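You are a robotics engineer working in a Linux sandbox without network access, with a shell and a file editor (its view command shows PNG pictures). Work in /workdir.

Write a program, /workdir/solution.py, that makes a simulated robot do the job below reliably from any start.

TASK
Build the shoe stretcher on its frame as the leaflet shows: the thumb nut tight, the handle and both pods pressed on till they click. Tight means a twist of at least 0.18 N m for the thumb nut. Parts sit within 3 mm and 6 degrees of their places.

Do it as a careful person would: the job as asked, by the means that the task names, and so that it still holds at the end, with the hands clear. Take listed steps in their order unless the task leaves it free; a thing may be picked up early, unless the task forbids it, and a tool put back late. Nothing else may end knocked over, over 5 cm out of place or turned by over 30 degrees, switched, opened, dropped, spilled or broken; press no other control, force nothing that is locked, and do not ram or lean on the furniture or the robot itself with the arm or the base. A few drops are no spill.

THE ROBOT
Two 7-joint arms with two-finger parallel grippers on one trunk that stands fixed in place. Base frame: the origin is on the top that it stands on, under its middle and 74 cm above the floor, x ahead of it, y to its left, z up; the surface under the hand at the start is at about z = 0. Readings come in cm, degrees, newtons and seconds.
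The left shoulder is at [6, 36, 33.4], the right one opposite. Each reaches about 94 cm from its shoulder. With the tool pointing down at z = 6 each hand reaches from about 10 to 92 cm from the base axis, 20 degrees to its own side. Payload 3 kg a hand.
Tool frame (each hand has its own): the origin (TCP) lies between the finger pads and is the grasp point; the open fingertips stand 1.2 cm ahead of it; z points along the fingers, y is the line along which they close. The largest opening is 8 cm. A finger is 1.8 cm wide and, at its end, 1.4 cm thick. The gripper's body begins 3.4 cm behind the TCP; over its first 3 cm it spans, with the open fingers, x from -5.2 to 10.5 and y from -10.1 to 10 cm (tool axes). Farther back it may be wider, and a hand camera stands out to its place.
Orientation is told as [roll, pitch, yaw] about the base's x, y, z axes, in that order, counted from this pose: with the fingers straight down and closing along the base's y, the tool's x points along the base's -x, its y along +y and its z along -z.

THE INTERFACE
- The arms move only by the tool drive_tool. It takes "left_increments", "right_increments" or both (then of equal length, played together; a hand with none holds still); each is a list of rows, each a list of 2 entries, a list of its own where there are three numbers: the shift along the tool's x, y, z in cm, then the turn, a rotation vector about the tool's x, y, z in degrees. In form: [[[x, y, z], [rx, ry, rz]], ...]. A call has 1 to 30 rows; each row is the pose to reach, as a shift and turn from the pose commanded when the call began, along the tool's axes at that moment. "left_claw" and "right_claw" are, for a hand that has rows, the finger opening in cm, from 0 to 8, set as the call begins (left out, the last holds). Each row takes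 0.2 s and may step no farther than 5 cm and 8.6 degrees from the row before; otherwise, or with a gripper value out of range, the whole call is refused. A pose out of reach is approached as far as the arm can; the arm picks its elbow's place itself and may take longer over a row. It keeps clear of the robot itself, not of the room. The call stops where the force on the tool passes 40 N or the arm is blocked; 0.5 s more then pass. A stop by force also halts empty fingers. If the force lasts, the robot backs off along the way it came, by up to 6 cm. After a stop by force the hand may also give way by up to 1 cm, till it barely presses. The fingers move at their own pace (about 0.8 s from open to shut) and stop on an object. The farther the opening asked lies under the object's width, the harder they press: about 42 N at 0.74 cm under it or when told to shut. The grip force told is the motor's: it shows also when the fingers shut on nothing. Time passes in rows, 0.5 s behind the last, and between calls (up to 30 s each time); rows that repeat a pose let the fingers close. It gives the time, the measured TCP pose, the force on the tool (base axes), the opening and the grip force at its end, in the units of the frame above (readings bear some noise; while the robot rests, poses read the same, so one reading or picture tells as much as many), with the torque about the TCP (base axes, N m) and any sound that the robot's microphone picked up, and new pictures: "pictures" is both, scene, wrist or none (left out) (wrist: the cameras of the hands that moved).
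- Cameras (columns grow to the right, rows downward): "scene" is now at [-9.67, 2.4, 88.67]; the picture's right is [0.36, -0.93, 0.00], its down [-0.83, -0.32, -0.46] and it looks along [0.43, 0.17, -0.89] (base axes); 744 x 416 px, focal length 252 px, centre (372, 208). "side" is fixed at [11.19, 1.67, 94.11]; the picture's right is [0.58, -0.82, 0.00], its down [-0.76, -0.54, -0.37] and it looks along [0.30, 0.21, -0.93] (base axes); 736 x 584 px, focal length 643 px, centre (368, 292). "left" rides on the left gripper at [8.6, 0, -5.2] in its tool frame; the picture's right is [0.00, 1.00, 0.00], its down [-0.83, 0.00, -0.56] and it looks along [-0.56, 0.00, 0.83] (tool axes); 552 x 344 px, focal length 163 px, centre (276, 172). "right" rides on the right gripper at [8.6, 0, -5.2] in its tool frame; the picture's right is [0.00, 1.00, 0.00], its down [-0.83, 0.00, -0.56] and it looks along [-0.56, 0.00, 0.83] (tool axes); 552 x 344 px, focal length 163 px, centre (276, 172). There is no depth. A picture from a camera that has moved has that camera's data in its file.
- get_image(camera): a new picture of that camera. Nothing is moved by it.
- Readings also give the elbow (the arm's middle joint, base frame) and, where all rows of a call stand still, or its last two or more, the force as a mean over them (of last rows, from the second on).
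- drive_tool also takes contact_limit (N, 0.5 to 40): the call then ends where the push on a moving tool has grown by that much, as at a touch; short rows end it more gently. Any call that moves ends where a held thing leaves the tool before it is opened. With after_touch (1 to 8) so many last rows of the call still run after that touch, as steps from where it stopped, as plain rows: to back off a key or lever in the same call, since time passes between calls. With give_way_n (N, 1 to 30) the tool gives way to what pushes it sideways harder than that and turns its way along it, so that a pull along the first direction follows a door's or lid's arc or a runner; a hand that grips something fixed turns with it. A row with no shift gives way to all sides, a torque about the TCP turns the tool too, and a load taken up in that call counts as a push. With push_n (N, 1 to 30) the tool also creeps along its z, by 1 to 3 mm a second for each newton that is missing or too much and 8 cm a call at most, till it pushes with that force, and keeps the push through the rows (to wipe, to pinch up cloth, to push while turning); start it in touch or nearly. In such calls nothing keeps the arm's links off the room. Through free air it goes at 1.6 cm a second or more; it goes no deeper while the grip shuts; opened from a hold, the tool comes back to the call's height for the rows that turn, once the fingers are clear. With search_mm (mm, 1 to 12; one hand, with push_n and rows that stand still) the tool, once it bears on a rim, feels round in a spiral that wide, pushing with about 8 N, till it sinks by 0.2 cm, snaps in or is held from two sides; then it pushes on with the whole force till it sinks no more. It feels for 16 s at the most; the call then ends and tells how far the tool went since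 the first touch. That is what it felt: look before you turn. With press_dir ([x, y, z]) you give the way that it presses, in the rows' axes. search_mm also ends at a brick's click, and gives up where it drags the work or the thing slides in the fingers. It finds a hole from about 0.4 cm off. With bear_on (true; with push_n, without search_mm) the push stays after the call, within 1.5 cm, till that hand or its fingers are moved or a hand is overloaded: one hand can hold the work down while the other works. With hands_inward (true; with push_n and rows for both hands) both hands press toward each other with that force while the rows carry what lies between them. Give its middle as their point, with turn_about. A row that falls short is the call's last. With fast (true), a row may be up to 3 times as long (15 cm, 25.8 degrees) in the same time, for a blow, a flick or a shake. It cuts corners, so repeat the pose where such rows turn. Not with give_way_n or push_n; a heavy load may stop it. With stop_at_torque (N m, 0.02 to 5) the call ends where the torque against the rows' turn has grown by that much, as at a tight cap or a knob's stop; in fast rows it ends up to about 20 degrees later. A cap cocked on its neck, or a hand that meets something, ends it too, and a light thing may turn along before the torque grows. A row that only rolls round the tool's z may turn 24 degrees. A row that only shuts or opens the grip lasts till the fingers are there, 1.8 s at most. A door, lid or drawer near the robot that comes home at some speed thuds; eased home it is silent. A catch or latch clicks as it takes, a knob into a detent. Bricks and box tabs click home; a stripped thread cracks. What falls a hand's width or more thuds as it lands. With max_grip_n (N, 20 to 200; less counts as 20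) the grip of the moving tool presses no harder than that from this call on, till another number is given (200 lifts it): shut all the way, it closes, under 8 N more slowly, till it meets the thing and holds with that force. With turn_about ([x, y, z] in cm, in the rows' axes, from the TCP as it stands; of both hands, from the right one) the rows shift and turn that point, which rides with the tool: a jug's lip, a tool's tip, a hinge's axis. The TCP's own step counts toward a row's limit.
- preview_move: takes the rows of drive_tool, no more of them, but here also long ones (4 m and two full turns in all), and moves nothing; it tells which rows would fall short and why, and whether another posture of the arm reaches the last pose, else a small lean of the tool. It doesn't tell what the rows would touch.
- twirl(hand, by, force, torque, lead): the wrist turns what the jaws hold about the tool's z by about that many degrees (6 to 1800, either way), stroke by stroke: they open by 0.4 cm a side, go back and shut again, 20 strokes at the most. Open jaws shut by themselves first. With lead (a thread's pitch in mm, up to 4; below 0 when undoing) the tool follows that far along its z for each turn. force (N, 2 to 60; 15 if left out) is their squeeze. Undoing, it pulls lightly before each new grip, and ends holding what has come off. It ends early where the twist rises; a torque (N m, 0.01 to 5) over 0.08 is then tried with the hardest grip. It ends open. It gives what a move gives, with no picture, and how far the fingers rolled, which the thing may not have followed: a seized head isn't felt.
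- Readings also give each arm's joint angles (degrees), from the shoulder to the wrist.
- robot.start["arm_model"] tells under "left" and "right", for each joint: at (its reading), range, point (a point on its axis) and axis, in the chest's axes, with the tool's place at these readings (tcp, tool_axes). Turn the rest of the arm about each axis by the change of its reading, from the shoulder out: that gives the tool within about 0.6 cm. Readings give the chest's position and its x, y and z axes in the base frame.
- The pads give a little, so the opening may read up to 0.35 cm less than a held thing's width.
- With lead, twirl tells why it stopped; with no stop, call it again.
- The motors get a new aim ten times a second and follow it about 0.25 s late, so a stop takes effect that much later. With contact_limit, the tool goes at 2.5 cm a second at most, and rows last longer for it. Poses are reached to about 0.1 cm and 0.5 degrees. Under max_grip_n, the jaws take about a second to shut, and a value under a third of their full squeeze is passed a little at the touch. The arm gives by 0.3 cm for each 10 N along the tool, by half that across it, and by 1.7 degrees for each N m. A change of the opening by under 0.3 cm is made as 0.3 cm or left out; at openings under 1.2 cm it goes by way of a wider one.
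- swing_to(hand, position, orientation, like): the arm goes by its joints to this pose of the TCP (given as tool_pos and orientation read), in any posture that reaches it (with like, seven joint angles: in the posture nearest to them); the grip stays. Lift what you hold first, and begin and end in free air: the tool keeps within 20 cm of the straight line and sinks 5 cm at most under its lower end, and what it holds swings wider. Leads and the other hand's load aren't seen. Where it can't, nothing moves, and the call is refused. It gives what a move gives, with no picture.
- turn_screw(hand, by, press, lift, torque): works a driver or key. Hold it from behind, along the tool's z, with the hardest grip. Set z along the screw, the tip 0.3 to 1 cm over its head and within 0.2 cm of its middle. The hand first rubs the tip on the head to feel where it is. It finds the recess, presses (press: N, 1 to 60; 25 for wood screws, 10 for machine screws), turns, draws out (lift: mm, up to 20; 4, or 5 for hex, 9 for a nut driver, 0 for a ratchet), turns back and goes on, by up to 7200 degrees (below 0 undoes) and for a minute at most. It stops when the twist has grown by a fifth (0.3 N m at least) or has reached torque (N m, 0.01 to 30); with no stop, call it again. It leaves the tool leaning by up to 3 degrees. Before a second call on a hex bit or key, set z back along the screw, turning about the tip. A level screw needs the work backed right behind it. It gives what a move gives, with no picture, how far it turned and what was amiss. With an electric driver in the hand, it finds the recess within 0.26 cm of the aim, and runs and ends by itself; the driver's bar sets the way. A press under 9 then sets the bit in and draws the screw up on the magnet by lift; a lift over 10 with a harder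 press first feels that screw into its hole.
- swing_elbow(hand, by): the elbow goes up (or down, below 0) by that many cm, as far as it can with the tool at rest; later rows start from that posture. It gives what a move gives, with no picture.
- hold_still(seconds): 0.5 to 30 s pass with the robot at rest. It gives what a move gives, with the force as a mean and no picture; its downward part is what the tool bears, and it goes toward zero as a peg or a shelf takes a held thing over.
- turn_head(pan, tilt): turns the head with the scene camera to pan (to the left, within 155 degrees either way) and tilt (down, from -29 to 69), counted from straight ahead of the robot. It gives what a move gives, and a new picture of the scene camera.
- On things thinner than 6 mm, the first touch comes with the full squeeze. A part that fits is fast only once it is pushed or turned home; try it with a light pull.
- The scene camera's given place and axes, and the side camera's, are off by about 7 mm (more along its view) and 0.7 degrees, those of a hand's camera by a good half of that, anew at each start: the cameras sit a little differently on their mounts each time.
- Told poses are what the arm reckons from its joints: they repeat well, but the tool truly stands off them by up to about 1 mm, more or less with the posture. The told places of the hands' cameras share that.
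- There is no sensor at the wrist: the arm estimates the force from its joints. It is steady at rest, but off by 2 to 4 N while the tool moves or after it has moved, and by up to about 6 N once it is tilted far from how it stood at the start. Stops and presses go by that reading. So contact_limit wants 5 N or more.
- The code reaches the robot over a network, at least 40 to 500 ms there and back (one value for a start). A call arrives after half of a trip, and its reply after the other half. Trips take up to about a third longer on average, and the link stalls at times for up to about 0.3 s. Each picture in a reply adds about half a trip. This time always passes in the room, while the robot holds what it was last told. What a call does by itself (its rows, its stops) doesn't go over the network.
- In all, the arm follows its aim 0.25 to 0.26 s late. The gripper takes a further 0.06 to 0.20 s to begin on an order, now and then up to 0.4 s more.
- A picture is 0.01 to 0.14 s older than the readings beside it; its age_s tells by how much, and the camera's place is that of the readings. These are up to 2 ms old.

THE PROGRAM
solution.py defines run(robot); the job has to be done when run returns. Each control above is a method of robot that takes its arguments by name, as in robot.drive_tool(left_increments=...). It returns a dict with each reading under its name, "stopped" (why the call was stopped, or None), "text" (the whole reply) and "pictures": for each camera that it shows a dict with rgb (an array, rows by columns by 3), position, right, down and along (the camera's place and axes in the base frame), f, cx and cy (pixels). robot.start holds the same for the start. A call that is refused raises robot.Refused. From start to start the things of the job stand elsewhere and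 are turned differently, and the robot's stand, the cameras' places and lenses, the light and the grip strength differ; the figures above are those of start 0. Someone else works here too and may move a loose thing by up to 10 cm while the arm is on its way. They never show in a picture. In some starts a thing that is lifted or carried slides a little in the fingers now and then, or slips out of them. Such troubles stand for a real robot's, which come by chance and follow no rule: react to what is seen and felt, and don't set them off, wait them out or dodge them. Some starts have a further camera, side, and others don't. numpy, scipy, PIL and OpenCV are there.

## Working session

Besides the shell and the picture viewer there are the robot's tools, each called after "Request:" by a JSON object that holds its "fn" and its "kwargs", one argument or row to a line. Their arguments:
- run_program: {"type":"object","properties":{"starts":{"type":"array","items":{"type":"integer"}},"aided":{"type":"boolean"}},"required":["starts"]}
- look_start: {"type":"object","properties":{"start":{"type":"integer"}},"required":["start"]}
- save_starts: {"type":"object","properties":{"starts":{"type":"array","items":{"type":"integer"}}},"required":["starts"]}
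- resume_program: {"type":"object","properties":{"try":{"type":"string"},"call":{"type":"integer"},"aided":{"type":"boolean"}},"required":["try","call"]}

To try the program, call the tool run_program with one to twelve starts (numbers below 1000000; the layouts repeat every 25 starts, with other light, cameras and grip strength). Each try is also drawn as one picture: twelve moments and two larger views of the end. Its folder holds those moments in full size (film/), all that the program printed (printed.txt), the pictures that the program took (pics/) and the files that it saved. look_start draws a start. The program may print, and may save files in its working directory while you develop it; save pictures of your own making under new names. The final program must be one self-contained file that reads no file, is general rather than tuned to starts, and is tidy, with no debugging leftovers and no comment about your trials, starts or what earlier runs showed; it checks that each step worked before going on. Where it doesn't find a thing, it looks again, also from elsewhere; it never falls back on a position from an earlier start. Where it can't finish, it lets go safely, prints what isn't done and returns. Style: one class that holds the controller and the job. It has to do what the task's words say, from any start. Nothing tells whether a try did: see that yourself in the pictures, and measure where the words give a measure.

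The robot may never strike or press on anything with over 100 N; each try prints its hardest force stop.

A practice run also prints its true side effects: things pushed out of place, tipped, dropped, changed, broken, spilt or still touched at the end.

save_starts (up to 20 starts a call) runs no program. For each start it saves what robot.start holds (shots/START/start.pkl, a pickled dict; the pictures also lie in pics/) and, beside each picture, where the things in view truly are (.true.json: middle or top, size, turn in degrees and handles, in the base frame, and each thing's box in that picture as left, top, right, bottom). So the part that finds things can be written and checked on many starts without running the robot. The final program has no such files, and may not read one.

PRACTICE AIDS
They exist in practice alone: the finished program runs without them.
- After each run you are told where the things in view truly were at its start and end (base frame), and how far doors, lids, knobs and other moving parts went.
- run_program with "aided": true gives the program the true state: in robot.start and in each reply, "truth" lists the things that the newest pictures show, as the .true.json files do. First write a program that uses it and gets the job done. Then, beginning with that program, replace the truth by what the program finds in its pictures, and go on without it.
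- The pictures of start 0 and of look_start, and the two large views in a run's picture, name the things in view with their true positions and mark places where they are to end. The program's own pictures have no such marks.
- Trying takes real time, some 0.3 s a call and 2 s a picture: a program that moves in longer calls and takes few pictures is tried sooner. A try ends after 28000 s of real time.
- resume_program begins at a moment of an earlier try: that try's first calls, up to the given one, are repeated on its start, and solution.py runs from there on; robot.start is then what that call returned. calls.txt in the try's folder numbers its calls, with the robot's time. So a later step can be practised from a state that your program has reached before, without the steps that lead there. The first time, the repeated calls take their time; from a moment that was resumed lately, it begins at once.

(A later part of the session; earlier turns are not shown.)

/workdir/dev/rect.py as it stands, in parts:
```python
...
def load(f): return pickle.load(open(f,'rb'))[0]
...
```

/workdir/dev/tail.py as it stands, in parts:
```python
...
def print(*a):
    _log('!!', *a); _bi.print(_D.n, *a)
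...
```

```bash
cd /workdir && cat src/g_see.py src/h_job.py dev/tail.py dev/lib.py
```

```text
# ---------------------------------------------------------------- telling where the parts are

FOUND = 1.7


def covers_of(world, name, point):
    """The triangles of the other things near a point."""
    return np.concatenate([NOTHING] + [carry(T, SHAPES[other].triangles) for other, T in world.items() if other != name
                                       and norm(carry(T, SHAPES[other].centre) - point) < SHAPES[other].radius + 14])


def best_views(views, point, count=4):
    ranked = sorted(views, key=lambda view: -worth(view, point))[:count]
    return [view for view in ranked if worth(view, point) > 0] or ranked[:1]


def merit(shape, T, views, covers):
    """How well the pictures show a thing at a pose: over FOUND where it is there, 3 at the very most."""
    return support(shape, T, views, covers) + np.sum(likeness(shape, T[None], views))


def levelled(T, before, after):
    """T turned by the least angle that takes one direction of the base frame to another."""
    axis = np.cross(before, after)
    turned = nudge(np.r_[0, 0, 0, unit(axis) * np.degrees(np.arctan2(norm(axis), before @ after))]) @ T
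    turned[:3, 3] = T[:3, 3]
    return turned


def stance_near(name, T):
    """The way of standing or lying that is like T, or None."""
    for stance, turned in product(PARTS[name].stances, T @ PARTS[name].alike):
        up = turned[:3, :3] @ stance[2, :3]
        if up[2] > np.cos(np.radians(11)) and abs(turned[2, 3] - stance[2, 3]) < 0.4:
            return at_height(levelled(turned, up, np.array([0, 0, 1.0])), stance[2, 3])
    return None


def sighting(name, candidates, views, world):
    """The best fit from candidate poses, and its merit. The winner is also tried turned round, as it may look alike."""
    shape = SHAPES[name]

    def fitted(T):
        centre = carry(T, shape.centre)
        near, covers = best_views(views, centre), covers_of(world, name, centre)
        standing = stance_near(name, T) if name in PARTS else T
        spread = (1, 1, 0.5, 15, 15, 20) if standing is None else (1, 1, 0.03, 0.5, 0.5, 20)
        T = refine(shape, T if standing is None else standing, near, covers, spread, (0.5, 0.3, 0.2, 0.15))
        return merit(shape, T, near, covers), T

    best = max(map(fitted, candidates), key=lambda fit: fit[0])
    centre = carry(best[1], shape.centre)
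    turns = [pose(centre, yaw=yaw) @ pose(-centre) @ best[1] for yaw in LOOKALIKE_TURNS.get(name, ())]
    return max([best, *map(fitted, turns)], key=lambda fit: fit[0])


LOOKALIKE_TURNS = {"frame": (180,), "heel": (90, 180, 270), "yoke": (60, 120, 180, 240, 300), "handle": (180,),
                   "white pod": range(60, 360, 60), "blue pod": range(60, 360, 60)}


def nearest_seat(name, T, world):
    """The seat of a part; a round part keeps the spin that it has at T."""
    seats = seat_of(name, world) @ PARTS[name].alike
    seat = min(seats, key=lambda seat: apart(seat, T)[1])
    return seat if len(seats) == 1 else shifted(levelled(T, T[:3, 0], seat[:3, 0]), seat[:3, 3] - T[:3, 3])

# ---------------------------------------------------------------- the robot at work

UP = np.array([0, 0, 1.0])
SWING_HEIGHT = 26
SURVEY = ((-16, -2, 19, 0), (2, -2, 14, 0), (24, -2, 19, 0), (29, -1, 19, -90), (3, -1, 14, -90), (-15, -1, 19, -90),
          (-14, -4, 19, -179), (0, 1, 14, -179), (22, -1, 19, -179))


def off_part(tool):
    """The way up that keeps the fingers evenly on both sides of what is between them."""
    return unit(UP - tool[2, 1] * tool[:3, 1])


class Fitter:
    """Drives the left arm through the job. A step that goes wrong raises RuntimeError and is tried afresh."""

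    def __init__(self, robot):
        self.robot, self.state = robot, robot.start
        self.chain = arm_chain(robot.start["arm_model"]["left"], robot.start["chest position"])
        self.told_mount = self.mount = inv(self.tool) @ camera_pose(robot.start["pictures"]["left"])
        self.world = {}
        self.held = None
        self.rng = np.random.default_rng(0)

    # ------------------------------------------------------------ moving

    @property
    def tool(self):
        return tool_pose(self.state["left_tool_pos"], *self.state["left_orientation"])

    @property
    def joints(self):
        return np.array([self.state["left_joint angles"]], float)

    @property
    def opening(self):
        return self.state["left_opening"]

    def drive(self, path, **options):
        """Plays poses as rows and tells whether all of them were played."""
        for first in range(0, len(path), 20):
            rows = [step_of(inv(self.tool) @ T).reshape(2, 3).tolist() for T in path[first:first + 20]]
            self.state = self.robot.drive_tool(left_increments=rows, **options)
            if self.held and (self.opening < 0.3 or "left the tool" in (self.state["stopped"] or "")):
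                name, self.held = self.held.name, None
                self.world[name] = self.tool @ inv(self.held_by)
                raise RuntimeError(f"the {name} slipped out of the fingers")
            if self.state["stopped"] or any("out of reach" in key for key in self.state):
                return False
        return True

    def move(self, *goals, **options):
        return self.drive(through(self.tool, *goals), **options)

    def ease(self, goal, force=8):
        """Moves gently and stops at a touch."""
        return self.drive(line(self.tool, goal, 0.4, 2), contact_limit=force)

    def set_fingers(self, opening):
        self.drive([self.tool], left_claw=float(np.clip(opening, 0, 8)))

    def ground(self):
        return terrain({name: T for name, T in self.world.items() if not (self.held and name == self.held.name)})

    def travel(self, goal, ahead=(), opening=None):
        """Goes to a pose clear of everything, in a posture from which the poses ahead can be followed."""
        ground = self.ground()
        load = carry(self.held.pose, SHAPES[self.held.name].hull) if self.held else np.zeros((0, 3))
        for _ in range(4):
            for way in ways(ground, self.tool, goal, max(self.opening, opening or 0), load):
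                path = through(self.tool, *way, goal)
                if follow(self.chain, ground, self.joints, path + list(ahead))[0] > 0:
                    if way[0][2, 3] > self.tool[2, 3] + 0.3:
                        self.move(way[0])
                    if self.move(*way[1:], **({} if opening is None else {"left_claw": opening})):
                        if apart(self.tool, goal)[0] < 0.3 or self.move(goal):
                            return
                    break
            if self.held:
                break
            self.change_posture(ground, goal, ahead)
        raise RuntimeError("no way to a pose was found")

    def change_posture(self, ground, goal, ahead):
        """Swings the empty hand, high over the table, into the best posture for a goal and the poses ahead."""
        def heights(T):
            outward = unit(np.r_[T[:2, 3] - self.chain.point[0, :2], 0])
            return [shifted(at_height(T, max(T[2, 3], SWING_HEIGHT)), outward * out) for out in (0, 6, 12)]

        rises = [through(self.tool, raised(self.tool, 3), high) for high in heights(self.tool)]
        self.drive(max(rises, key=lambda path: min(follow(self.chain, ground, self.joints, path)[0], 0.5)))
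        options = []
        for high in heights(goal):
            joints, way = postures(self.chain, high), next(ways(ground, high, goal, 8), None)
            if len(joints) and way:
                fit = np.minimum(follow(self.chain, ground, joints, through(high, *way, goal) + list(ahead)), 1.5)
                options += [(fit[k] - norm(joints[k] - self.joints) / 300, joints[k], high) for k in np.flatnonzero(fit > 0)]
        for _, joints, high in sorted(options, key=lambda option: -option[0]):
            sweep = np.linspace(self.joints[0], joints, 20)
            if (headroom(ground, forward(self.chain, sweep)[0], HAND, 1.25).min() > 8
                    and leeway(self.chain, ground, sweep).min() > -0.5):
                angles = Rotation.from_matrix((high @ DOWN)[:3, :3]).as_euler("xyz", degrees=True)
                try:
                    self.state = self.robot.swing_to(hand="left", position=high[:3, 3].tolist(),
                                                     orientation=angles.tolist(), like=joints.tolist())
                    return
                except self.robot.Refused:
                    continue
        self.travel(tool_pose((44, 30, 32), yaw=-45)) if apart(self.tool, tool_pose((44, 30, 32), yaw=-45))[0] > 1 else None

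    def park_right_arm(self):
        tool = tool_pose(self.state["right_tool_pos"], *self.state["right_orientation"])
        rows = [step_of(inv(tool) @ T).reshape(2, 3).tolist() for T in through(tool, at_height(tool, 36), tool_pose((38, -52, 36)))]
        self.state = self.robot.drive_tool(right_increments=rows)

    # ------------------------------------------------------------ looking

    def look(self):
        picture = self.robot.get_image(camera="left")["pictures"]["left"]
        return make_view(picture, camera_pose(picture) @ inv(self.told_mount), self.opening, self.mount)

    def search(self, name, views, area, hints=(), loose=0):
        """Looks for a thing in an area of the pictures and notes it if it is there."""
        stances = PARTS[name].stances if name in PARTS else np.array(UPRIGHT)
        score, T = sighting(name, [*hints, *guesses(SHAPES[name], stances, views, area, loose, self.rng)], views, self.world)
        if score > FOUND:
            self.world[name] = T
        return score > FOUND

    def survey(self):
        """Finds the frame, sets the camera right by it and finds the parts round it."""
        for y in (22, 45, 0):
            self.move(tool_pose((36, y, 32)))
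            if self.search("frame", [self.look()], ((15, y - 42), (55, y + 42))):
                break
        else:
            raise RuntimeError("the frame was not found")
        x, y = self.world["frame"][:2, 3]
        views = []
        for dy, dx, z, yaw in SURVEY:
            self.move(tool_pose((x + dx, y + dy, z), yaw=max(yaw, np.degrees(np.arctan2(y + dy - 36, x + dx - 6)) - 200)))
            views.append(self.look())
        self.world["frame"], self.mount = calibrate(self.world["frame"], views, self.mount)
        area = ((x - 29, y - 27), (x + 29, y + 38))
        for name in ("left half", "right half", "heel", "spindle", "wheel", "nut", "yoke", "handle", "white pod", "blue pod"):
            hints = {"handle": [at_height(self.world["spindle"] @ pose((-13.75, 0, 0)), 2.58)] if "spindle" in self.world else [],
                     "yoke": [at_height(self.world["wheel"] @ pose(yaw=yaw) @ pose((6.4, 0, 0)), 1.75) for yaw in (0, 180)]
                     if "wheel" in self.world else []}
            any(self.search(name, views, area, hints.get(name, ())) for _ in range(3))
        for holder, name in (("rest", "spindle"), ("board", "yoke")):
            if name in self.world:
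                self.world[holder] = at_height(self.world[name], 0)

    def find(self, name):
        """Looks for a part round the place where it was last."""
        for centre in (self.world.pop(name)[:2, 3],) if name in self.world else ():
            views = []
            for yaw in (0, -90, -170):
                try:
                    self.travel(tool_pose((*centre, 17), yaw=yaw) @ pose((2, 0, 0)))
                except RuntimeError:
                    continue
                views.append(self.look())
                if len(views) > 1 and self.search(name, views, (centre - 13, centre + 13)):
                    return
        raise RuntimeError(f"the {name} was not found")

    # ------------------------------------------------------------ handling

    def pick(self, name, move):
        hover = shifted(move.take, 4.5 * off_part(move.take))
        self.travel(hover, through(hover, move.take) + move.path, move.grip.opening)
        planned = self.world[name]
        score, seen = sighting(name, [planned], [self.look()], self.world)
        if score < FOUND:
            self.find(name)
            raise RuntimeError(f"the {name} was not where it had been seen")
        self.world[name] = seen
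        take = min(seen @ PARTS[name].alike @ move.grip.tool, key=lambda T: apart(T, move.take)[1])
        shift, turn = apart(take, move.take)
        if shift > 0.6 or turn > 12:
            raise RuntimeError(f"the {name} was not where it had been seen")
        self.move(shifted(take, 3 * off_part(take)))
        self.ease(take, 10)
        if apart(self.tool, take)[0] > 0.35:
            self.move(hover)
            raise RuntimeError(f"the fingers did not get round the {name}")
        self.set_fingers(0)
        if abs(self.opening - move.grip.width) > 0.7 or self.opening < 0.3:
            self.set_fingers(move.grip.opening)
            self.move(hover)
            raise RuntimeError(f"the {name} did not come between the fingers")
        self.held_by = move.grip.tool
        self.held = Record(name=name, pose=inv(move.grip.tool))

    def let_go(self, gap=0.7):
        name, pose_in_hand, self.held = self.held.name, self.held.pose, None
        self.world[name] = self.tool @ pose_in_hand
        self.set_fingers(self.opening + gap)
        self.drive(line(self.tool, shifted(self.tool, 4.5 * off_part(self.tool)), 1.2, 2))

    def put_aside(self, name, move):
        self.travel(raised(move.put, 2), [move.put])
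        self.ease(raised(move.put, -0.1), 6)
        self.let_go(1.2)
        self.world[name] = move.end

    def measure(self):
        """Takes the held part and the frame from one picture; gives the tool pose that seats the part."""
        name, view = self.held.name, self.look()
        shape, T = SHAPES[name], view.tool @ self.held.pose
        T = refine(shape, T, [view], covers_of(self.world, name, T[:3, 3]), (0.3, 0.08, 0.3, 1.5, 6, 1.5),
                   (0.6, 0.4, 0.25, 0.15, 0.15), view.tool)
        self.held.pose, self.world[name] = inv(view.tool) @ T, T
        frame = self.world["frame"]
        frame = refine(SHAPES["frame"], frame, [view], covers_of(self.world, "frame", frame[:3, 3]),
                       (0.1, 0.1, 0.02, 0.02, 0.02, 0.3), (0.25, 0.15, 0.15))
        return nearest_seat(name, T, {"frame": frame}) @ inv(self.held.pose)

    def seat(self, name, move):
        """Brings the held part onto its seat, as far as it goes under a light push."""
        item = PARTS[name]
        way = self.world["frame"][:3, :3] @ item.way
        before = shifted(move.put, -way * item.run_in)
        self.travel(before, through(before, move.put))
        for _ in range(4):
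            put = self.measure()
            self.move(shifted(put, -way * item.run_in))
            self.ease(shifted(put, way * 0.15))
            short = (put[:3, 3] - self.tool[:3, 3]) @ way
            if short < ENGAGED[name]:
                return put, way
            self.move(shifted(put, -way * item.run_in))
        raise RuntimeError(f"the {name} would not go on")

    def tighten(self):
        for _ in range(8):
            self.state = self.robot.twirl(hand="left", by=720, force=20, torque=0.3, lead=1.0)
            if "torque asked" in self.state["text"]:
                return
            seat = seat_of("nut", self.world)
            self.move(tool_pose((*seat[:2, 3], self.tool[2, 3]), yaw=heading(self.tool @ DOWN)))
        raise RuntimeError("the nut did not come tight")

    def push(self, direction, force):
        self.drive([self.tool] * 15, push_n=force, press_dir=(direction @ self.tool[:3, :3]).tolist())

    def mount_part(self, name, move):
        put, way = self.seat(name, move)
        if name == "nut":
            self.held = None
            self.tighten()
            self.drive(line(self.tool, raised(self.tool, 4.5), 1.2, 2))
        elif name == "handle":
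            self.push(way, 30)
            self.let_go()
        elif name in SOCKETS:
            self.let_go()
            top = carry(seat_of(name, self.world), (-1.14, 0, 0))
            press = tool_pose(top + 1.2 * UP, yaw=-90)
            self.travel(raised(press, 2.5), [press], 0.0)
            self.look()
            self.ease(press)
            self.push(-UP, 30)
            self.move(raised(press, 4.5))
        else:
            self.let_go()
        self.check(name)

    def check(self, name):
        seat, view = nearest_seat(name, self.world[name], self.world), self.look()
        covers = covers_of(self.world, name, seat[:3, 3])
        T = refine(SHAPES[name], seat, [view], covers, (0.3, 0.3, 0.3, 3, 3, 3), (0.5, 0.3, 0.2, 0.15))
        self.world[name] = seat
        return support(SHAPES[name], T, [view], covers), step_of(inv(seat) @ T)

    def handle(self, name, move):
        self.pick(name, move)
        try:
            self.mount_part(name, move) if move.mounting else self.put_aside(name, move)
        except RuntimeError:
            if self.held:
                self.travel(raised(move.take, 2))
                self.ease(move.take, 6)
                self.let_go()
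            else:
                self.find(name)
            raise

    def work(self):
        self.park_right_arm()
        self.survey()
        for name in ORDER:
            if name in ("heel", "nut", *SOCKETS) and name in self.world:
                for _ in range(3):
                    move = early_move(self.chain, name, self.world)
                    try:
                        move and self.handle(name, move)
                        break
                    except RuntimeError as trouble:
                        print(trouble)
        for name in ORDER:
            for _ in range(7):
                try:
                    if name not in self.world:
                        self.find(name)
                    move = next_move(self.chain, name, self.world)
                    if not move:
                        raise RuntimeError(f"no way to take the {name}")
                    self.handle(name, move)
                    if move.mounting:
                        break
                except RuntimeError as trouble:
                    print(trouble)
            else:
                print("Not done:", name)
                if name in ("left half", "right half", "spindle"):
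                    return


ENGAGED = {"left half": 0.7, "right half": 0.7, "spindle": 0.4, "heel": 0.5, "yoke": 0.35, "nut": 0.9, "wheel": 0.5, "handle": 1.1,
           "white pod": 0.8, "blue pod": 0.8}


def run(robot):
    Fitter(robot).work()


# ======================= development tail (never in the final file)
import pickle as _pk, time as _tm, traceback as _tb, builtins as _bi
np.set_printoptions(precision=2, suppress=True, linewidth=220)
_TN = {'left toe half':'left half','right toe half':'right half','heel block':'heel','cone spindle':'spindle','knurled wheel':'wheel','yoke plate':'yoke','thumb nut':'nut','stretcher handle':'handle','white bunion pod':'white pod','blue bunion pod':'blue pod','stretcher frame':'frame','spindle rest':'rest','fittings board':'board'}
_D = Record(n=0, clock=0, truth={}, f=None, looks=[], me=None)
def _log(*a):
    if _D.f is None: _D.f = open('log.txt', 'w')
    _bi.print('%3d %5.0f' % (_D.n, _D.clock), *a, file=_D.f, flush=True)
def print(*a):
    _log('!!', *a); _bi.print(_D.n, *a)
def _ori(T): return ','.join('%d' % round(x) for x in Rotation.from_matrix((T @ DOWN)[:3, :3]).as_euler('xyz', degrees=True))
def _tr(name):
    t = _D.truth.get(name)
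    return '' if not t else 'TRUE@%d %s' % (t[0], ' '.join(str(v) for k, v in t[1].items() if k in ('centre', 'yaw', 'tilt')))
class _Robot:
    def __init__(s, r): s.r = r; s.start = r.start; s.Refused = r.Refused
    def __getattr__(s, k):
        def f(**kw):
            _D.n += 1
            try: l = getattr(s.r, k)(**kw)
            except s.Refused as e: _log(k, 'REFUSED', str(e)[:200]); raise
            T = l.get('truth') or []
            for t in (T['things'] if isinstance(T, dict) else T):
                if t['name'] in _TN: _D.truth[_TN[t['name']]] = (_D.n, t)
            if 'left_tool_pos' in l:
                _D.clock = l['clock']
                extra = {a: str(v)[:150] for a, v in l.items() if not (a.startswith(('left_', 'right_', 'chest', 'head', 'stopped in')) or a in ('text', 'pictures', 'truth', 'clock', 'stopped', 'stops so far') or 'joints allow' in a)}
                o = {a: (len(v) if 'incr' in a else np.round(v, 1).tolist() if not isinstance(v, str) else v) for a, v in kw.items() if a not in ('hand', 'position', 'orientation')}
                _log('  .', k[:5], ' '.join('%s=%s' % (a.replace('left_', '')[:4], v) for a, v in o.items()), '>', l['left_tool_pos'], l['left_orientation'], 'F', l['left_ft_force'], 'o', l['left_opening'], 'q', ' '.join('%d' % x for x in l['left_joint angles']), 'STOP ' + l['stopped'][:70] if l['stopped'] else '', extra or '')
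            return l
        return f
def _wrap(name, after):
    own = hasattr(Fitter, name)
    old = getattr(Fitter, name) if own else globals()[name]
    def new(*a, **k):
        t = _tm.process_time(); r = old(*a, **k); after(r, _tm.process_time() - t, *a, **k); return r
    setattr(Fitter, name, new) if own else globals().__setitem__(name, new)
def _mv(r, t, chain, name, *a): _log('PLAN', name, r and '%s c%.1f take %s %s put %s %s w%.1f n%d' % ('mount' if r.mounting else 'stage', r.cost, r.take[:3, 3], _ori(r.take), r.put[:3, 3], _ori(r.put), r.grip.width, len(r.path)), '%.1fs' % t)
_wrap('next_move', _mv); _wrap('early_move', _mv)
_wrap('sighting', lambda r, t, name, c, v, w: _log('SEE', name, '%.2f' % r[0], carry(r[1], SHAPES[name].centre), 'hd %.0f up %s' % (heading(r[1]), r[1][2, :3]), len(v), _tr(name)))
_wrap('look', lambda r, t, me: _D.looks.append(dict(n=_D.n, tool=r.tool, opening=me.opening, mount=me.mount, world=dict(me.world), held=me.held and dict(vars(me.held)), truth={k: v[1] for k, v in _D.truth.items() if v[0] == _D.n})))
if hasattr(Fitter, 'measure'):
    _wrap('measure', lambda r, t, me, *a: me.held and _log('MEAS', me.held.name, 'slid', step_of(me.held.pose @ me.held_by), 'centre', carry(me.world[me.held.name], SHAPES[me.held.name].centre), 'put', r[:3, 3], _ori(r), _tr(me.held.name)))
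_wrap('check', lambda r, t, me, name, *a: _log('CHECK', name, r, _tr(name)))
_run = run
def run(robot):
    try: (_main if '_main' in globals() else _run)(_Robot(robot))
    except Exception: _log(_tb.format_exc()); _bi.print(_tb.format_exc()[-700:])
    finally:
        _log('END cpu %.0f' % _tm.process_time()); _pk.dump(_D.looks, open('looks.pkl', 'wb'))
import sys,pickle,glob,time,json
import numpy as np,cv2
sys.path.insert(0,'/workdir/dev')
for _f in sorted(glob.glob('/workdir/src/[a-y]_*.py')):
    exec(compile(open(_f).read(),_f,'exec'),globals())
np.set_printoptions(precision=2,suppress=True,linewidth=200)
TN={'left toe half':'left half','right toe half':'right half','heel block':'heel','cone spindle':'spindle','knurled wheel':'wheel','yoke plate':'yoke','thumb nut':'nut','stretcher handle':'handle','white bunion pod':'white pod','blue bunion pod':'blue pod','stretcher frame':'frame'}
def true_pose(n,t):
    c,y=t['centre'],t['yaw']
    if n=='frame': return pose((c[0],c[1],0),yaw=y)
    if 'half' in n: return pose(c,yaw=y)@pose((0,-1.9 if n[0]=='l' else 1.9,-2.2))
    if n=='heel': return pose(c,yaw=y)@pose((-.07,0,-2.2))
    if n=='yoke': return pose(c,yaw=y)
    if n=='nut': return pose(c,pitch=90)
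    return pose(c,yaw=y+180)
def truths(V):
    out={}
    for p,d,T in V:
        for t in (T['things'] if isinstance(T,dict) else T):
            if t['name'] in TN: out[TN[t['name']]]=true_pose(TN[t['name']],t)
    return out
def grid(ims,n):
    h=max(i.shape[0] for i in ims); w=max(i.shape[1] for i in ims)
    ims=[cv2.copyMakeBorder(i,0,h-i.shape[0],0,w-i.shape[1],cv2.BORDER_CONSTANT) for i in ims]
    while len(ims)%n: ims.append(ims[0]*0)
    return np.vstack([np.hstack(ims[i:i+n]) for i in range(0,len(ims),n)])
def load_survey(f):
    V,start,scene=pickle.load(open(f,'rb'))
    tools=[tool_pose(d['left_tool_pos'],*d['left_orientation']) for p,d,t in V]
    mount=inv(tools[0])@camera_pose(V[0][0])
    return [make_view(p,T,d['left_opening'],mount) for (p,d,t),T in zip(V,tools)],mount,truths(V)
def crop(view,items,size=220,covers=None,pad=8):
    ms=[match(SHAPES[n],T,view,NOTHING if covers is None else covers,.3) for n,T in items]; uv=ms[0].pixels
    if len(uv)<3: return np.zeros((size,size,3),np.uint8)
    lo=np.maximum(uv.min(0).astype(int)-pad,0); hi=uv.max(0).astype(int)+pad
    im=view.image[lo[1]:hi[1],lo[0]:hi[0],::-1]; k=size/max(im.shape[:2]); im=cv2.resize(np.clip(im*max(1,110/im.mean()),0,255).astype(np.uint8),None,fx=k,fy=k,interpolation=cv2.INTER_CUBIC)
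    for m in ms:
        for p,w,o in zip(m.pixels,m.sure,m.offset): cv2.circle(im,tuple(np.round(((p-lo+.5)*k-.5)*8).astype(int)),7,(0,255,0) if w>.4 and abs(o)<1 else (255,0,255),-1,cv2.LINE_AA,3)
    return np.ascontiguousarray(im[::-1,::-1])
```

```bash
cd /workdir; ls runs | tail -30; ls runs/020_start10 runs/020_start10/pics | head -80
```

```text
007_start0
008_start20
009_start0
010_start0
011_start0
012_start0
013_start0
014_start0
015_start0
016_start0
017_start2
018_start0
019_start101
019_start103
019_start106
019_start107
019_start109
019_start113
019_start114
019_start116
019_start117
019_start120
019_start123
019_start124
020_start1
020_start10
020_start12
020_start18
020_start21
020_start6
runs/020_start10:
calls.txt
film
film.png
log.txt
looks.pkl
pics
printed.txt
solution.py

runs/020_start10/pics:
000_left.json
000_left.png
000_right.json
000_right.png
000_scene.json
000_scene.png
000_side.json
000_side.png
004_left.json
004_left.png
006_left.json
006_left.png
008_left.json
008_left.png
011_left.json
011_left.png
013_left.json
013_left.png
016_left.json
016_left.png
018_left.json
018_left.png
020_left.json
020_left.png
023_left.json
023_left.png
025_left.json
025_left.png
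029_left.json
029_left.png
037_left.json
037_left.png
042_left.json
042_left.png
046_left.json
046_left.png
051_left.json
051_left.png
064_left.json
064_left.png
072_left.json
072_left.png
077_left.json
077_left.png
081_left.json
081_left.png
086_left.json
086_left.png
099_left.json
099_left.png
102_left.json
102_left.png
105_left.json
105_left.png
108_left.json
108_left.png
116_left.json
116_left.png
121_left.json
121_left.png
125_left.json
125_left.png
129_left.json
129_left.png
143_left.json
143_left.png
147_left.json
147_left.png
149_left.json
```

```bash
cd /workdir && cut -c1-230 runs/020_start10/log.txt | head -90
```

```text
  1     4   . drive righ=14 > [41.05, 44.64, 25.79] [0.0, 0.0, 0.0] F [0.7, -0.5, 1.1] o 8.0 q -17 -27 3 158 2 49 -15  
  2     6   . drive incr=6 > [35.97, 21.99, 32.04] [0.3, -0.1, 0.1] F [-0.4, 1.1, 1.4] o 8.0 q 1 -42 22 156 16 64 11  
  3     6 SEE frame 2.11 [35.96 10.16  3.45] hd -90 up [-0. -0.  1.] 1 TRUE@3 [36.5, 9.8, 4.0] -90.0 0
  4     9   . drive incr=7 > [33.9, -5.88, 19.09] [0.1, 0.1, 0.0] F [-0.5, 0.1, 1.4] o 8.0 q -1 8 57 135 -11 40 64  
  6    11   . drive incr=5 > [34.03, 12.13, 13.86] [-0.4, 0.1, -0.1] F [-0.6, -1.9, 1.6] o 8.0 q -3 -10 48 161 18 26 27  
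  8    13   . drive incr=6 > [33.93, 34.12, 19.08] [-0.2, -0.2, -0.1] F [-0.2, -0.9, 0.7] o 8.0 q -27 -43 42 173 38 48 -22  
 10    16   . drive incr=11 > [34.98, 39.2, 18.98] [-0.2, 0.2, -90.2] F [-0.8, -1.3, 1.5] o 8.0 q -22 -34 21 173 17 40 -108  
 12    18   . drive incr=6 > [35.03, 13.13, 14.04] [0.2, 0.1, -89.5] F [-0.8, 0.1, 0.8] o 8.0 q -13 -12 56 161 22 27 -66  
 14    20   . drive incr=5 > [34.92, -4.87, 18.97] [-0.1, 0.2, -90.3] F [-1.3, -0.2, 2.2] o 8.0 q -13 12 67 135 -17 41 -23  
 16    23   . drive incr=11 > [31.93, -3.73, 19.01] [0.3, 0.1, -179.1] F [1.2, 0.4, 1.0] o 8.0 q -31 24 87 139 -35 44 -97  
 18    24   . drive incr=4 > [37.0, 10.12, 13.96] [0.3, -0.1, -179.1] F [-2.3, -1.0, 1.2] o 8.0 q -57 26 89 152 -47 37 -105  
 20    26   . drive incr=6 > [34.77, 32.16, 19.1] [0.0, 0.2, -178.8] F [1.8, -1.1, -1.1] o 8.0 q -120 58 116 169 -58 63 -130  
 21    26 SEE left half 1.96 [ 48.84 -10.47   2.2 ] hd -80 up [-0.  0.  1.] 9 TRUE@21 [49.1, -10.6, 2.2] -80.0 0
 21    26 SEE right half 1.94 [25.09 -1.43  2.2 ] hd -123 up [-0. -0.  1.] 9 TRUE@21 [25.4, -1.6, 2.2] -123.0 0
 21    26 SEE heel 1.99 [49.62 37.66  2.18] hd -165 up [-0. -0.  1.] 9 TRUE@21 [49.7, 37.4, 2.2] -163.0 0
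 21    26 SEE spindle 1.73 [18.81 20.04  0.75] hd -107 up [0.04 0.   1.  ] 9 TRUE@21 [20.5, 20.4, 2.6] 72.0 90
 21    26 SEE wheel 2.18 [49.41 27.44  3.4 ] hd -94 up [-0.  0.  1.] 9 TRUE@21 [49.6, 27.1, 3.4] 87.0 90
 21    26 SEE nut 2.06 [38.7  29.43  0.7 ] hd -72 up [-1.  0. -0.] 9 TRUE@21 [38.5, 29.6, 0.7] -173.0 0
 21    26 SEE yoke 1.73 [49.03 21.07  1.75] hd -93 up [ 0. -0.  1.] 9 TRUE@21 [49.3, 20.8, 1.8] -93.0 0
 21    26 SEE handle 2.02 [24.52 33.62  2.58] hd -108 up [0. 0. 1.] 9 TRUE@21 [24.8, 33.4, 2.6] 72.0 92
 21    26 SEE white pod 1.16 [28.31 46.91  0.8 ] hd 89 up [0. 0. 1.] 9 TRUE@21 [31.8, 26.3, 0.8] 111.0 90
 21    26 SEE white pod 1.17 [28.1  46.68  0.8 ] hd 14 up [0. 0. 1.] 9 TRUE@21 [31.8, 26.3, 0.8] 111.0 90
 21    26 SEE white pod 1.16 [28.31 46.92  0.8 ] hd 89 up [0. 0. 1.] 9 TRUE@21 [31.8, 26.3, 0.8] 111.0 90
 21    26 SEE blue pod 1.66 [42.99 22.6   0.8 ] hd -57 up [-0.  0.  1.] 9 TRUE@21 [42.9, 22.4, 0.8] 123.0 90
 21    26 SEE blue pod 1.66 [42.99 22.6   0.8 ] hd -57 up [-0.  0.  1.] 9 TRUE@21 [42.9, 22.4, 0.8] 123.0 90
 21    26 SEE blue pod 1.66 [42.99 22.6   0.8 ] hd -57 up [-0.  0.  1.] 9 TRUE@21 [42.9, 22.4, 0.8] 123.0 90
 21    26 PLAN heel mount c0.8 take [48.54 37.37  3.18] 0,0,-165 put [36.16 16.04  4.6 ] 0,0,-90 w5.3 n14 0.3s
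 21    26 PLAN heel None 0.3s
 21    26 PLAN nut mount c0.0 take [38.7  29.43  1.5 ] 0,0,-147 put [36.16  5.78  7.6 ] 0,0,-150 w2.4 n12 0.3s
 21    26 PLAN nut None 0.3s
 21    26 PLAN left half mount c2.1 take [47.23 -4.35  3.16] 0,-12,-80 put [37.93  9.84  4.56] 0,-12,-90 w2.1 n11 0.2s
 22    48   . drive incr=14 claw=4.3 > [47.26, -4.29, 8.33] [0.1, -11.6, -80.1] F [0.3, 1.0, 2.8] o 4.3 q 3 33 36 126 -32 20 -16  
 23    48   . drive incr=1 > [47.15, -4.37, 7.58] [0.1, -11.6, -80.1] F [0.3, -0.6, 2.8] o 4.3 q 4 34 35 125 -33 20 -15  
 24    48 SEE left half 1.95 [ 49.09 -10.32   2.2 ] hd -80 up [-0.  0.  1.] 1 TRUE@24 [49.1, -10.6, 2.2] -80.0 0
 25    50   . drive incr=1 > [47.62, -4.18, 6.21] [0.1, -12.1, -80.6] F [-0.8, 1.3, 2.0] o 4.3 q 5 36 33 124 -34 18 -15  
 26    52   . drive incr=8 cont=10 > [47.43, -4.24, 3.09] [0.1, -12.0, -80.6] F [0.1, -0.3, 1.3] o 4.3 q 8 40 29 123 -37 15 -13  
 27    53   . drive incr=1 claw=0.0 > [47.42, -4.24, 3.11] [0.2, -12.1, -80.1] F [1.0, -1.0, 1.1] o 2.15 q 9 39 29 123 -37 15 -13  
 28    54   . drive incr=1 > [47.39, -4.25, 4.1] [0.1, -12.1, -80.1] F [0.6, -0.3, 0.7] o 2.11 q 7 38 30 124 -36 16 -13  
 29    56   . drive incr=7 > [38.14, 9.97, 10.97] [-0.1, -12.1, -90.1] F [2.1, -1.0, 0.8] o 2.08 q -42 17 70 157 -25 12 -38  
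 30    57   . drive incr=1 > [37.88, 9.83, 10.15] [-0.1, -11.8, -89.9] F [1.5, -0.4, -0.2] o 2.08 q -36 17 64 156 -26 11 -37  
 31    57 MEAS left half slid [-0.05  0.06 -0.23  0.81  4.67 -0.39] centre [38.33  3.61  8.87] put [37.95  9.83  4.33] 1,-17,-90 TRUE@31 [38.4, 3.5, 7.3] -89.0 20
 32    58   . drive incr=1 > [37.96, 9.89, 9.87] [1.2, -16.8, -90.6] F [3.1, 0.5, 2.1] o 2.06 q -36 19 62 158 -28 4 -39  
 33    59   . drive incr=15 cont=8 > [37.93, 9.79, 9.8] [1.4, -16.9, -90.7] F [0.9, -0.2, -0.5] o 2.04 q -35 19 61 158 -28 4 -39 STOP stopped in row 2 (left hand): the force on the tool changed by as much 
 34    59   . drive incr=1 > [37.95, 9.89, 9.9] [0.9, -16.5, -90.4] F [1.5, -0.1, -0.5] o 2.04 q -37 19 62 158 -28 5 -39  
 35    59 MEAS left half slid [-0.24  0.03 -0.33  1.79  9.52 -0.77] centre [38.41  3.52  8.75] put [38.05 10.    4.17] 2,-21,-91 TRUE@35 [38.7, 3.3, 7.3] -87.0 17
 36    60   . drive incr=1 > [38.0, 10.0, 9.66] [1.6, -21.5, -90.6] F [-0.2, -0.6, -1.7] o 2.02 q -37 22 60 159 -30 0 -41  
 37    61   . drive incr=15 cont=8 > [38.05, 9.87, 9.61] [1.7, -21.4, -90.7] F [0.4, -0.6, 0.1] o 2.01 q -37 22 59 159 -30 0 -41 STOP stopped in row 2 (left hand): the force on the tool changed by as much 
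 38    62   . drive incr=1 > [37.94, 10.09, 9.71] [2.2, -21.2, -90.8] F [-0.1, -0.7, -1.2] o 2.01 q -37 22 59 160 -30 0 -41  
 39    62 MEAS left half slid [-0.4   0.07 -0.23  1.98 10.78 -1.1 ] centre [38.44  3.5   8.94] put [37.99 10.19  4.19] 2,-23,-91 TRUE@39 [38.7, 3.4, 7.4] -87.0 16
 40    63   . drive incr=1 > [38.1, 10.15, 9.69] [2.2, -22.8, -90.9] F [-0.8, -0.9, -0.4] o 1.99 q -38 23 59 160 -30 -1 -42  
 41    64   . drive incr=15 cont=8 > [38.1, 10.12, 9.6] [2.3, -22.9, -91.0] F [-0.7, -0.4, -1.3] o 1.98 q -37 23 59 160 -30 -2 -42 STOP stopped in row 2 (left hand): the force on the tool changed by as much 
 42    65   . drive incr=1 > [38.02, 10.19, 9.7] [2.4, -22.9, -91.3] F [0.8, -0.4, 0.1] o 1.96 q -38 23 59 160 -31 -1 -42  
 43    65 MEAS left half slid [-0.5   0.08 -0.16  2.29 11.66 -1.43] centre [38.51  3.46  9.  ] put [37.96 10.27  4.21] 3,-24,-92 TRUE@43 [38.7, 3.4, 7.4] -88.0 15
 44    66   . drive incr=1 > [37.94, 10.26, 9.76] [3.1, -23.5, -91.6] F [2.2, -1.4, -0.4] o 1.96 q -38 23 59 160 -31 -3 -42  
 45    67   . drive incr=15 cont=8 > [37.97, 10.31, 9.57] [3.1, -23.9, -91.7] F [-1.1, -1.7, 0.0] o 1.93 q -37 23 58 160 -31 -3 -42 STOP stopped in row 3 (left hand): the force on the tool changed by as much 
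 46    68   . drive incr=1 > [37.89, 10.27, 9.78] [3.1, -23.3, -91.5] F [1.3, -0.8, -2.3] o 1.92 q -38 23 59 160 -31 -3 -42  
 47    69   . drive incr=1 > [37.81, 10.26, 10.62] [3.0, -23.3, -91.6] F [0.5, 0.7, -2.0] o 1.91 q -43 23 64 161 -31 -1 -41  
 48    71   . drive incr=6 > [47.25, -4.38, 6.3] [0.1, -11.7, -80.3] F [-1.2, 1.5, -0.2] o 1.83 q 10 34 29 125 -27 17 -20  
 49    71   . drive incr=1 > [47.26, -4.28, 5.2] [0.1, -11.9, -80.1] F [-0.4, 0.1, 0.8] o 1.81 q 11 35 27 125 -27 15 -19  
 50    73   . drive incr=6 cont=6 > [47.29, -4.39, 3.37] [0.2, -11.9, -80.2] F [-1.0, 1.3, 4.9] o 1.81 q 13 37 25 124 -29 13 -18  
 51    75   . drive incr=1 claw=2.5 > [47.29, -4.39, 3.37] [0.1, -11.9, -80.2] F [0.2, -0.3, 0.8] o 2.5 q 13 37 25 124 -29 14 -18  
 52    76   . drive incr=4 > [47.25, -4.42, 7.66] [0.1, -11.9, -80.2] F [-1.0, -1.1, 1.4] o 2.5 q 9 32 31 126 -25 18 -21  
 52    76 !! the left half would not go on
 52    76 PLAN left half mount c4.5 take [47.44 -4.83  3.63] -2,0,-79 put [37.93  9.84  4.56] 0,-12,-90 w2.1 n11 0.2s
 53    78   . drive incr=2 claw=4.3 > [47.61, -4.78, 8.17] [-2.2, -0.2, -79.0] F [-0.8, -1.9, 0.8] o 4.3 q 13 33 29 118 -24 36 -19  
 54    78 SEE left half 1.80 [ 48.76 -10.93   1.68] hd -82 up [-0.12  0.02  0.99] 1 TRUE@54 [49.0, -11.4, 2.2] -80.0 0
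 55    79   . drive incr=1 > [47.32, -5.0, 6.35] [0.9, -5.0, -82.6] F [0.1, -1.4, 1.6] o 4.3 q 14 34 27 121 -29 26 -19  
 56    81   . drive incr=8 cont=10 > [47.41, -4.91, 3.37] [0.8, -5.1, -82.6] F [-0.7, -0.7, 1.6] o 4.3 q 16 38 24 120 -31 23 -17  
 57    82   . drive incr=1 claw=0.0 > [47.4, -4.85, 3.39] [0.9, -5.1, -82.1] F [-0.1, -0.5, 1.5] o 1.99 q 16 37 24 120 -31 23 -17  
 58    83   . drive incr=1 > [47.3, -4.87, 5.7] [0.9, -5.0, -82.1] F [-0.1, -0.4, -0.9] o 1.93 q 15 34 27 121 -29 25 -18  
 59    85   . drive incr=7 > [37.99, 9.94, 10.93] [0.4, -11.9, -90.1] F [0.2, -1.8, 1.1] o 1.93 q -35 12 68 158 -6 10 -52  
 60    86   . drive incr=1 > [38.0, 9.73, 10.19] [-0.3, -12.1, -90.0] F [0.1, 0.6, 2.4] o 1.93 q -30 13 62 157 -8 10 -50  
 61    86 MEAS left half slid [-0.12  0.07  0.06  0.93  0.85 -0.31] centre [38.45  3.27  9.07] put [38.09  9.98  4.6 ] 1,-13,-90 TRUE@61 [38.4, 2.8, 9.0] -90.0 4
 62    87   . drive incr=1 > [38.0, 9.97, 10.07] [1.1, -12.9, -90.7] F [-0.7, -1.3, 3.0] o 1.93 q -29 13 61 158 -9 7 -51  
 63    88   . drive incr=15 cont=8 > [38.08, 10.09, 9.36] [1.1, -12.7, -90.7] F [-1.0, 0.2, 3.7] o 1.91 q -24 14 55 158 -11 6 -50 STOP stopped in row 4 (left hand): the force on the tool changed by as much 
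 64    89   . drive incr=1 > [38.1, 9.98, 10.06] [1.1, -12.6, -90.2] F [0.4, -1.1, -0.9] o 1.91 q -28 13 60 158 -9 7 -50  
 65    89 MEAS left half slid [-0.08  0.13  0.15  0.51  0.11  0.02] centre [38.62  3.51  9.  ] put [37.96 10.    4.69] 1,-12,-90 TRUE@65 [38.5, 3.1, 10.4] -91.0 15
 66    90   . drive incr=1 > [37.92, 9.89, 10.18] [0.5, -12.2, -90.1] F [0.4, -0.2, -0.2] o 1.91 q -30 13 62 158 -8 8 -50  
 67    91   . drive incr=15 cont=8 > [37.94, 9.93, 9.44] [0.5, -12.2, -90.1] F [-0.5, 0.4, 1.0] o 1.91 q -25 14 56 158 -10 7 -49 STOP stopped in row 4 (left hand): the force on the tool changed by as much 
 68    92   . drive incr=1 > [37.91, 9.95, 10.15] [0.5, -12.1, -89.7] F [0.3, -1.5, -1.0] o 1.91 q -29 13 61 158 -8 8 -50  
 69    92 MEAS left half slid [-0.18  0.16  0.23  0.68 -0.21  0.06] centre [38.52  3.38  9.01] put [37.92 10.07  4.74] 1,-12,-90 TRUE@69 [38.4, 3.1, 10.4] -90.0 14
 70    93   . drive incr=1 > [37.97, 10.09, 10.24] [0.5, -12.1, -89.7] F [-0.4, -0.4, -1.0] o 1.91 q -30 12 62 158 -8 8 -50  
 71    94   . drive incr=15 cont=8 > [38.0, 10.13, 9.38] [0.6, -12.1, -89.7] F [-1.2, -1.5, 1.3] o 1.91 q -24 14 55 158 -11 7 -49 STOP stopped in row 4 (left hand): the force on the tool changed by as much 
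 72    95   . drive incr=1 > [37.91, 10.07, 10.24] [0.9, -11.4, -89.8] F [-0.4, -1.3, -1.6] o 1.91 q -29 12 61 158 -8 8 -49  
 73    95 MEAS left half slid [-0.28  0.16  0.27  0.79  2.15  0.31] centre [38.47  3.49  8.76] put [37.9  10.19  4.75] 1,-14,-90 TRUE@73 [38.4, 3.2, 10.5] -90.0 14
 74    96   . drive incr=1 > [37.87, 10.11, 10.27] [0.4, -14.2, -89.7] F [-0.5, 1.0, -1.3] o 1.91 q -34 14 65 159 -7 7 -52  
 75    98   . drive incr=15 cont=8 > [37.91, 10.16, 9.32] [0.4, -14.1, -89.7] F [-0.3, -0.7, 0.3] o 1.91 q -27 15 58 159 -9 5 -51 STOP stopped in row 4 (left hand): the force on the tool changed by as much 
 76    98   . drive incr=1 > [37.85, 10.18, 10.26] [0.9, -14.1, -89.4] F [-1.0, -0.7, -0.8] o 1.91 q -33 13 64 159 -7 6 -51  
 77    99   . drive incr=1 > [37.85, 10.22, 11.2] [0.9, -14.1, -89.5] F [-0.8, -0.8, -1.0] o 1.91 q -41 13 73 159 -6 8 -52  
 78   101   . drive incr=7 > [47.44, -4.89, 7.42] [-2.1, -0.4, -79.1] F [-1.6, 1.3, 0.3] o 1.91 q 15 33 28 118 -24 34 -19  
```

```bash
cd /workdir && cat runs/020_start10/pics/006_left.json | head -c 700; echo; cat runs/020_start10/calls.txt | head -12 | cut -c1-200; cat dev/t_fit.py | head -50; python - <<'E'
import pickle
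L=pickle.load(open('runs/020_start10/looks.pkl','rb'))
print([l['n'] for l in L]); print(L[3]['truth'].keys()); print(L[3]['truth']['frame'])
E
```

```text
{"position": [25.17, -5.83, 24.33], "right": [0.0013, 1.0, 0.0007], "down": [0.8264, -0.0014, 0.5631], "along": [0.5631, -0.0002, -0.8264], "f": 162.9, "cx": 276.0, "cy": 172.0, "age_s": 0.047}
1 4.2 s drive_tool
2 6.0 s drive_tool
3 6.0 s get_image
4 9.0 s drive_tool
5 9.1 s get_image
6 10.9 s drive_tool
7 11.0 s get_image
8 12.8 s drive_tool
9 12.9 s get_image
10 15.8 s drive_tool
11 15.9 s get_image
12 17.8 s drive_tool
exec(open('/workdir/dev/lib.py').read())
DB={};ims=[]
for f in sorted(glob.glob('/workdir/runs/019*/survey.pkl')):
    views,mount,tr=load_survey(f); t=time.time()
    F,M=calibrate(tr['frame'],views[1:],mount); views[0].camera=views[0].tool@M
    W={'frame':F}; o=[]
    for n,T in tr.items():
        if n=='frame': continue
        c=carry(T,SHAPES[n].centre)
        vs=sorted([v for v in views if sample(v.free,project(v,c[None]))[0]>.9],key=lambda v:norm(v.camera[:3,3]-c))[:5]
        cands=[T@pose(yaw=a) for a in range(0,360,45)] if 'pod' in n else [T,pose(T[:3,3],yaw=90)] if n=='wheel' else [T]
        cands=[refine(SHAPES[n],C,vs,NOTHING,[1,1,.3,5,5,20],[.5,.3,.2,.15]) for C in cands]
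        s=[support(SHAPES[n],C,vs,NOTHING) for C in cands]; B=cands[int(np.argmax(s))]; W[n]=B
        d=carry(B,SHAPES[n].centre)-c
        o.append(f"{n[:7]} {d[0]:.2f},{d[1]:.2f},{d[2]:.2f} {(heading(B)-heading(T)+180)%360-180 if n!='nut' else 0:.0f} s{max(s):.2f}/{len(vs)}")
        ims.append(crop(vs[0],[(n,B)],160))
    DB[f[23:26]]=(M,W)
    print(f[23:26],' | '.join(o).replace('0.','.'),'%.0fs'%(time.time()-t))
pickle.dump(DB,open('/workdir/dev/db.pk','wb'))
cv2.imwrite('/workdir/pics/v1.png',grid(ims[:80],10))
[3, 5, 7, 9, 11, 13, 15, 17, 19, 21, 24, 31, 35, 39, 43, 54, 61, 65, 69, 73, 84, 87, 89, 92, 99, 103, 107, 111, 123, 126, 128, 131, 138, 142, 146, 150, 162, 169, 173, 177, 181]
dict_keys(['left half', 'right half', 'heel', 'spindle', 'wheel', 'yoke', 'nut', 'handle', 'white pod', 'blue pod', 'frame', 'board', 'rest'])
{'name': 'stretcher frame', 'centre': [36.5, 9.8, 4.0], 'size': [23.1, 4.2, 5.9], 'yaw': -90.0, 'tilt': 0, 'foot_top_z': [1.0, 6.9]}
```

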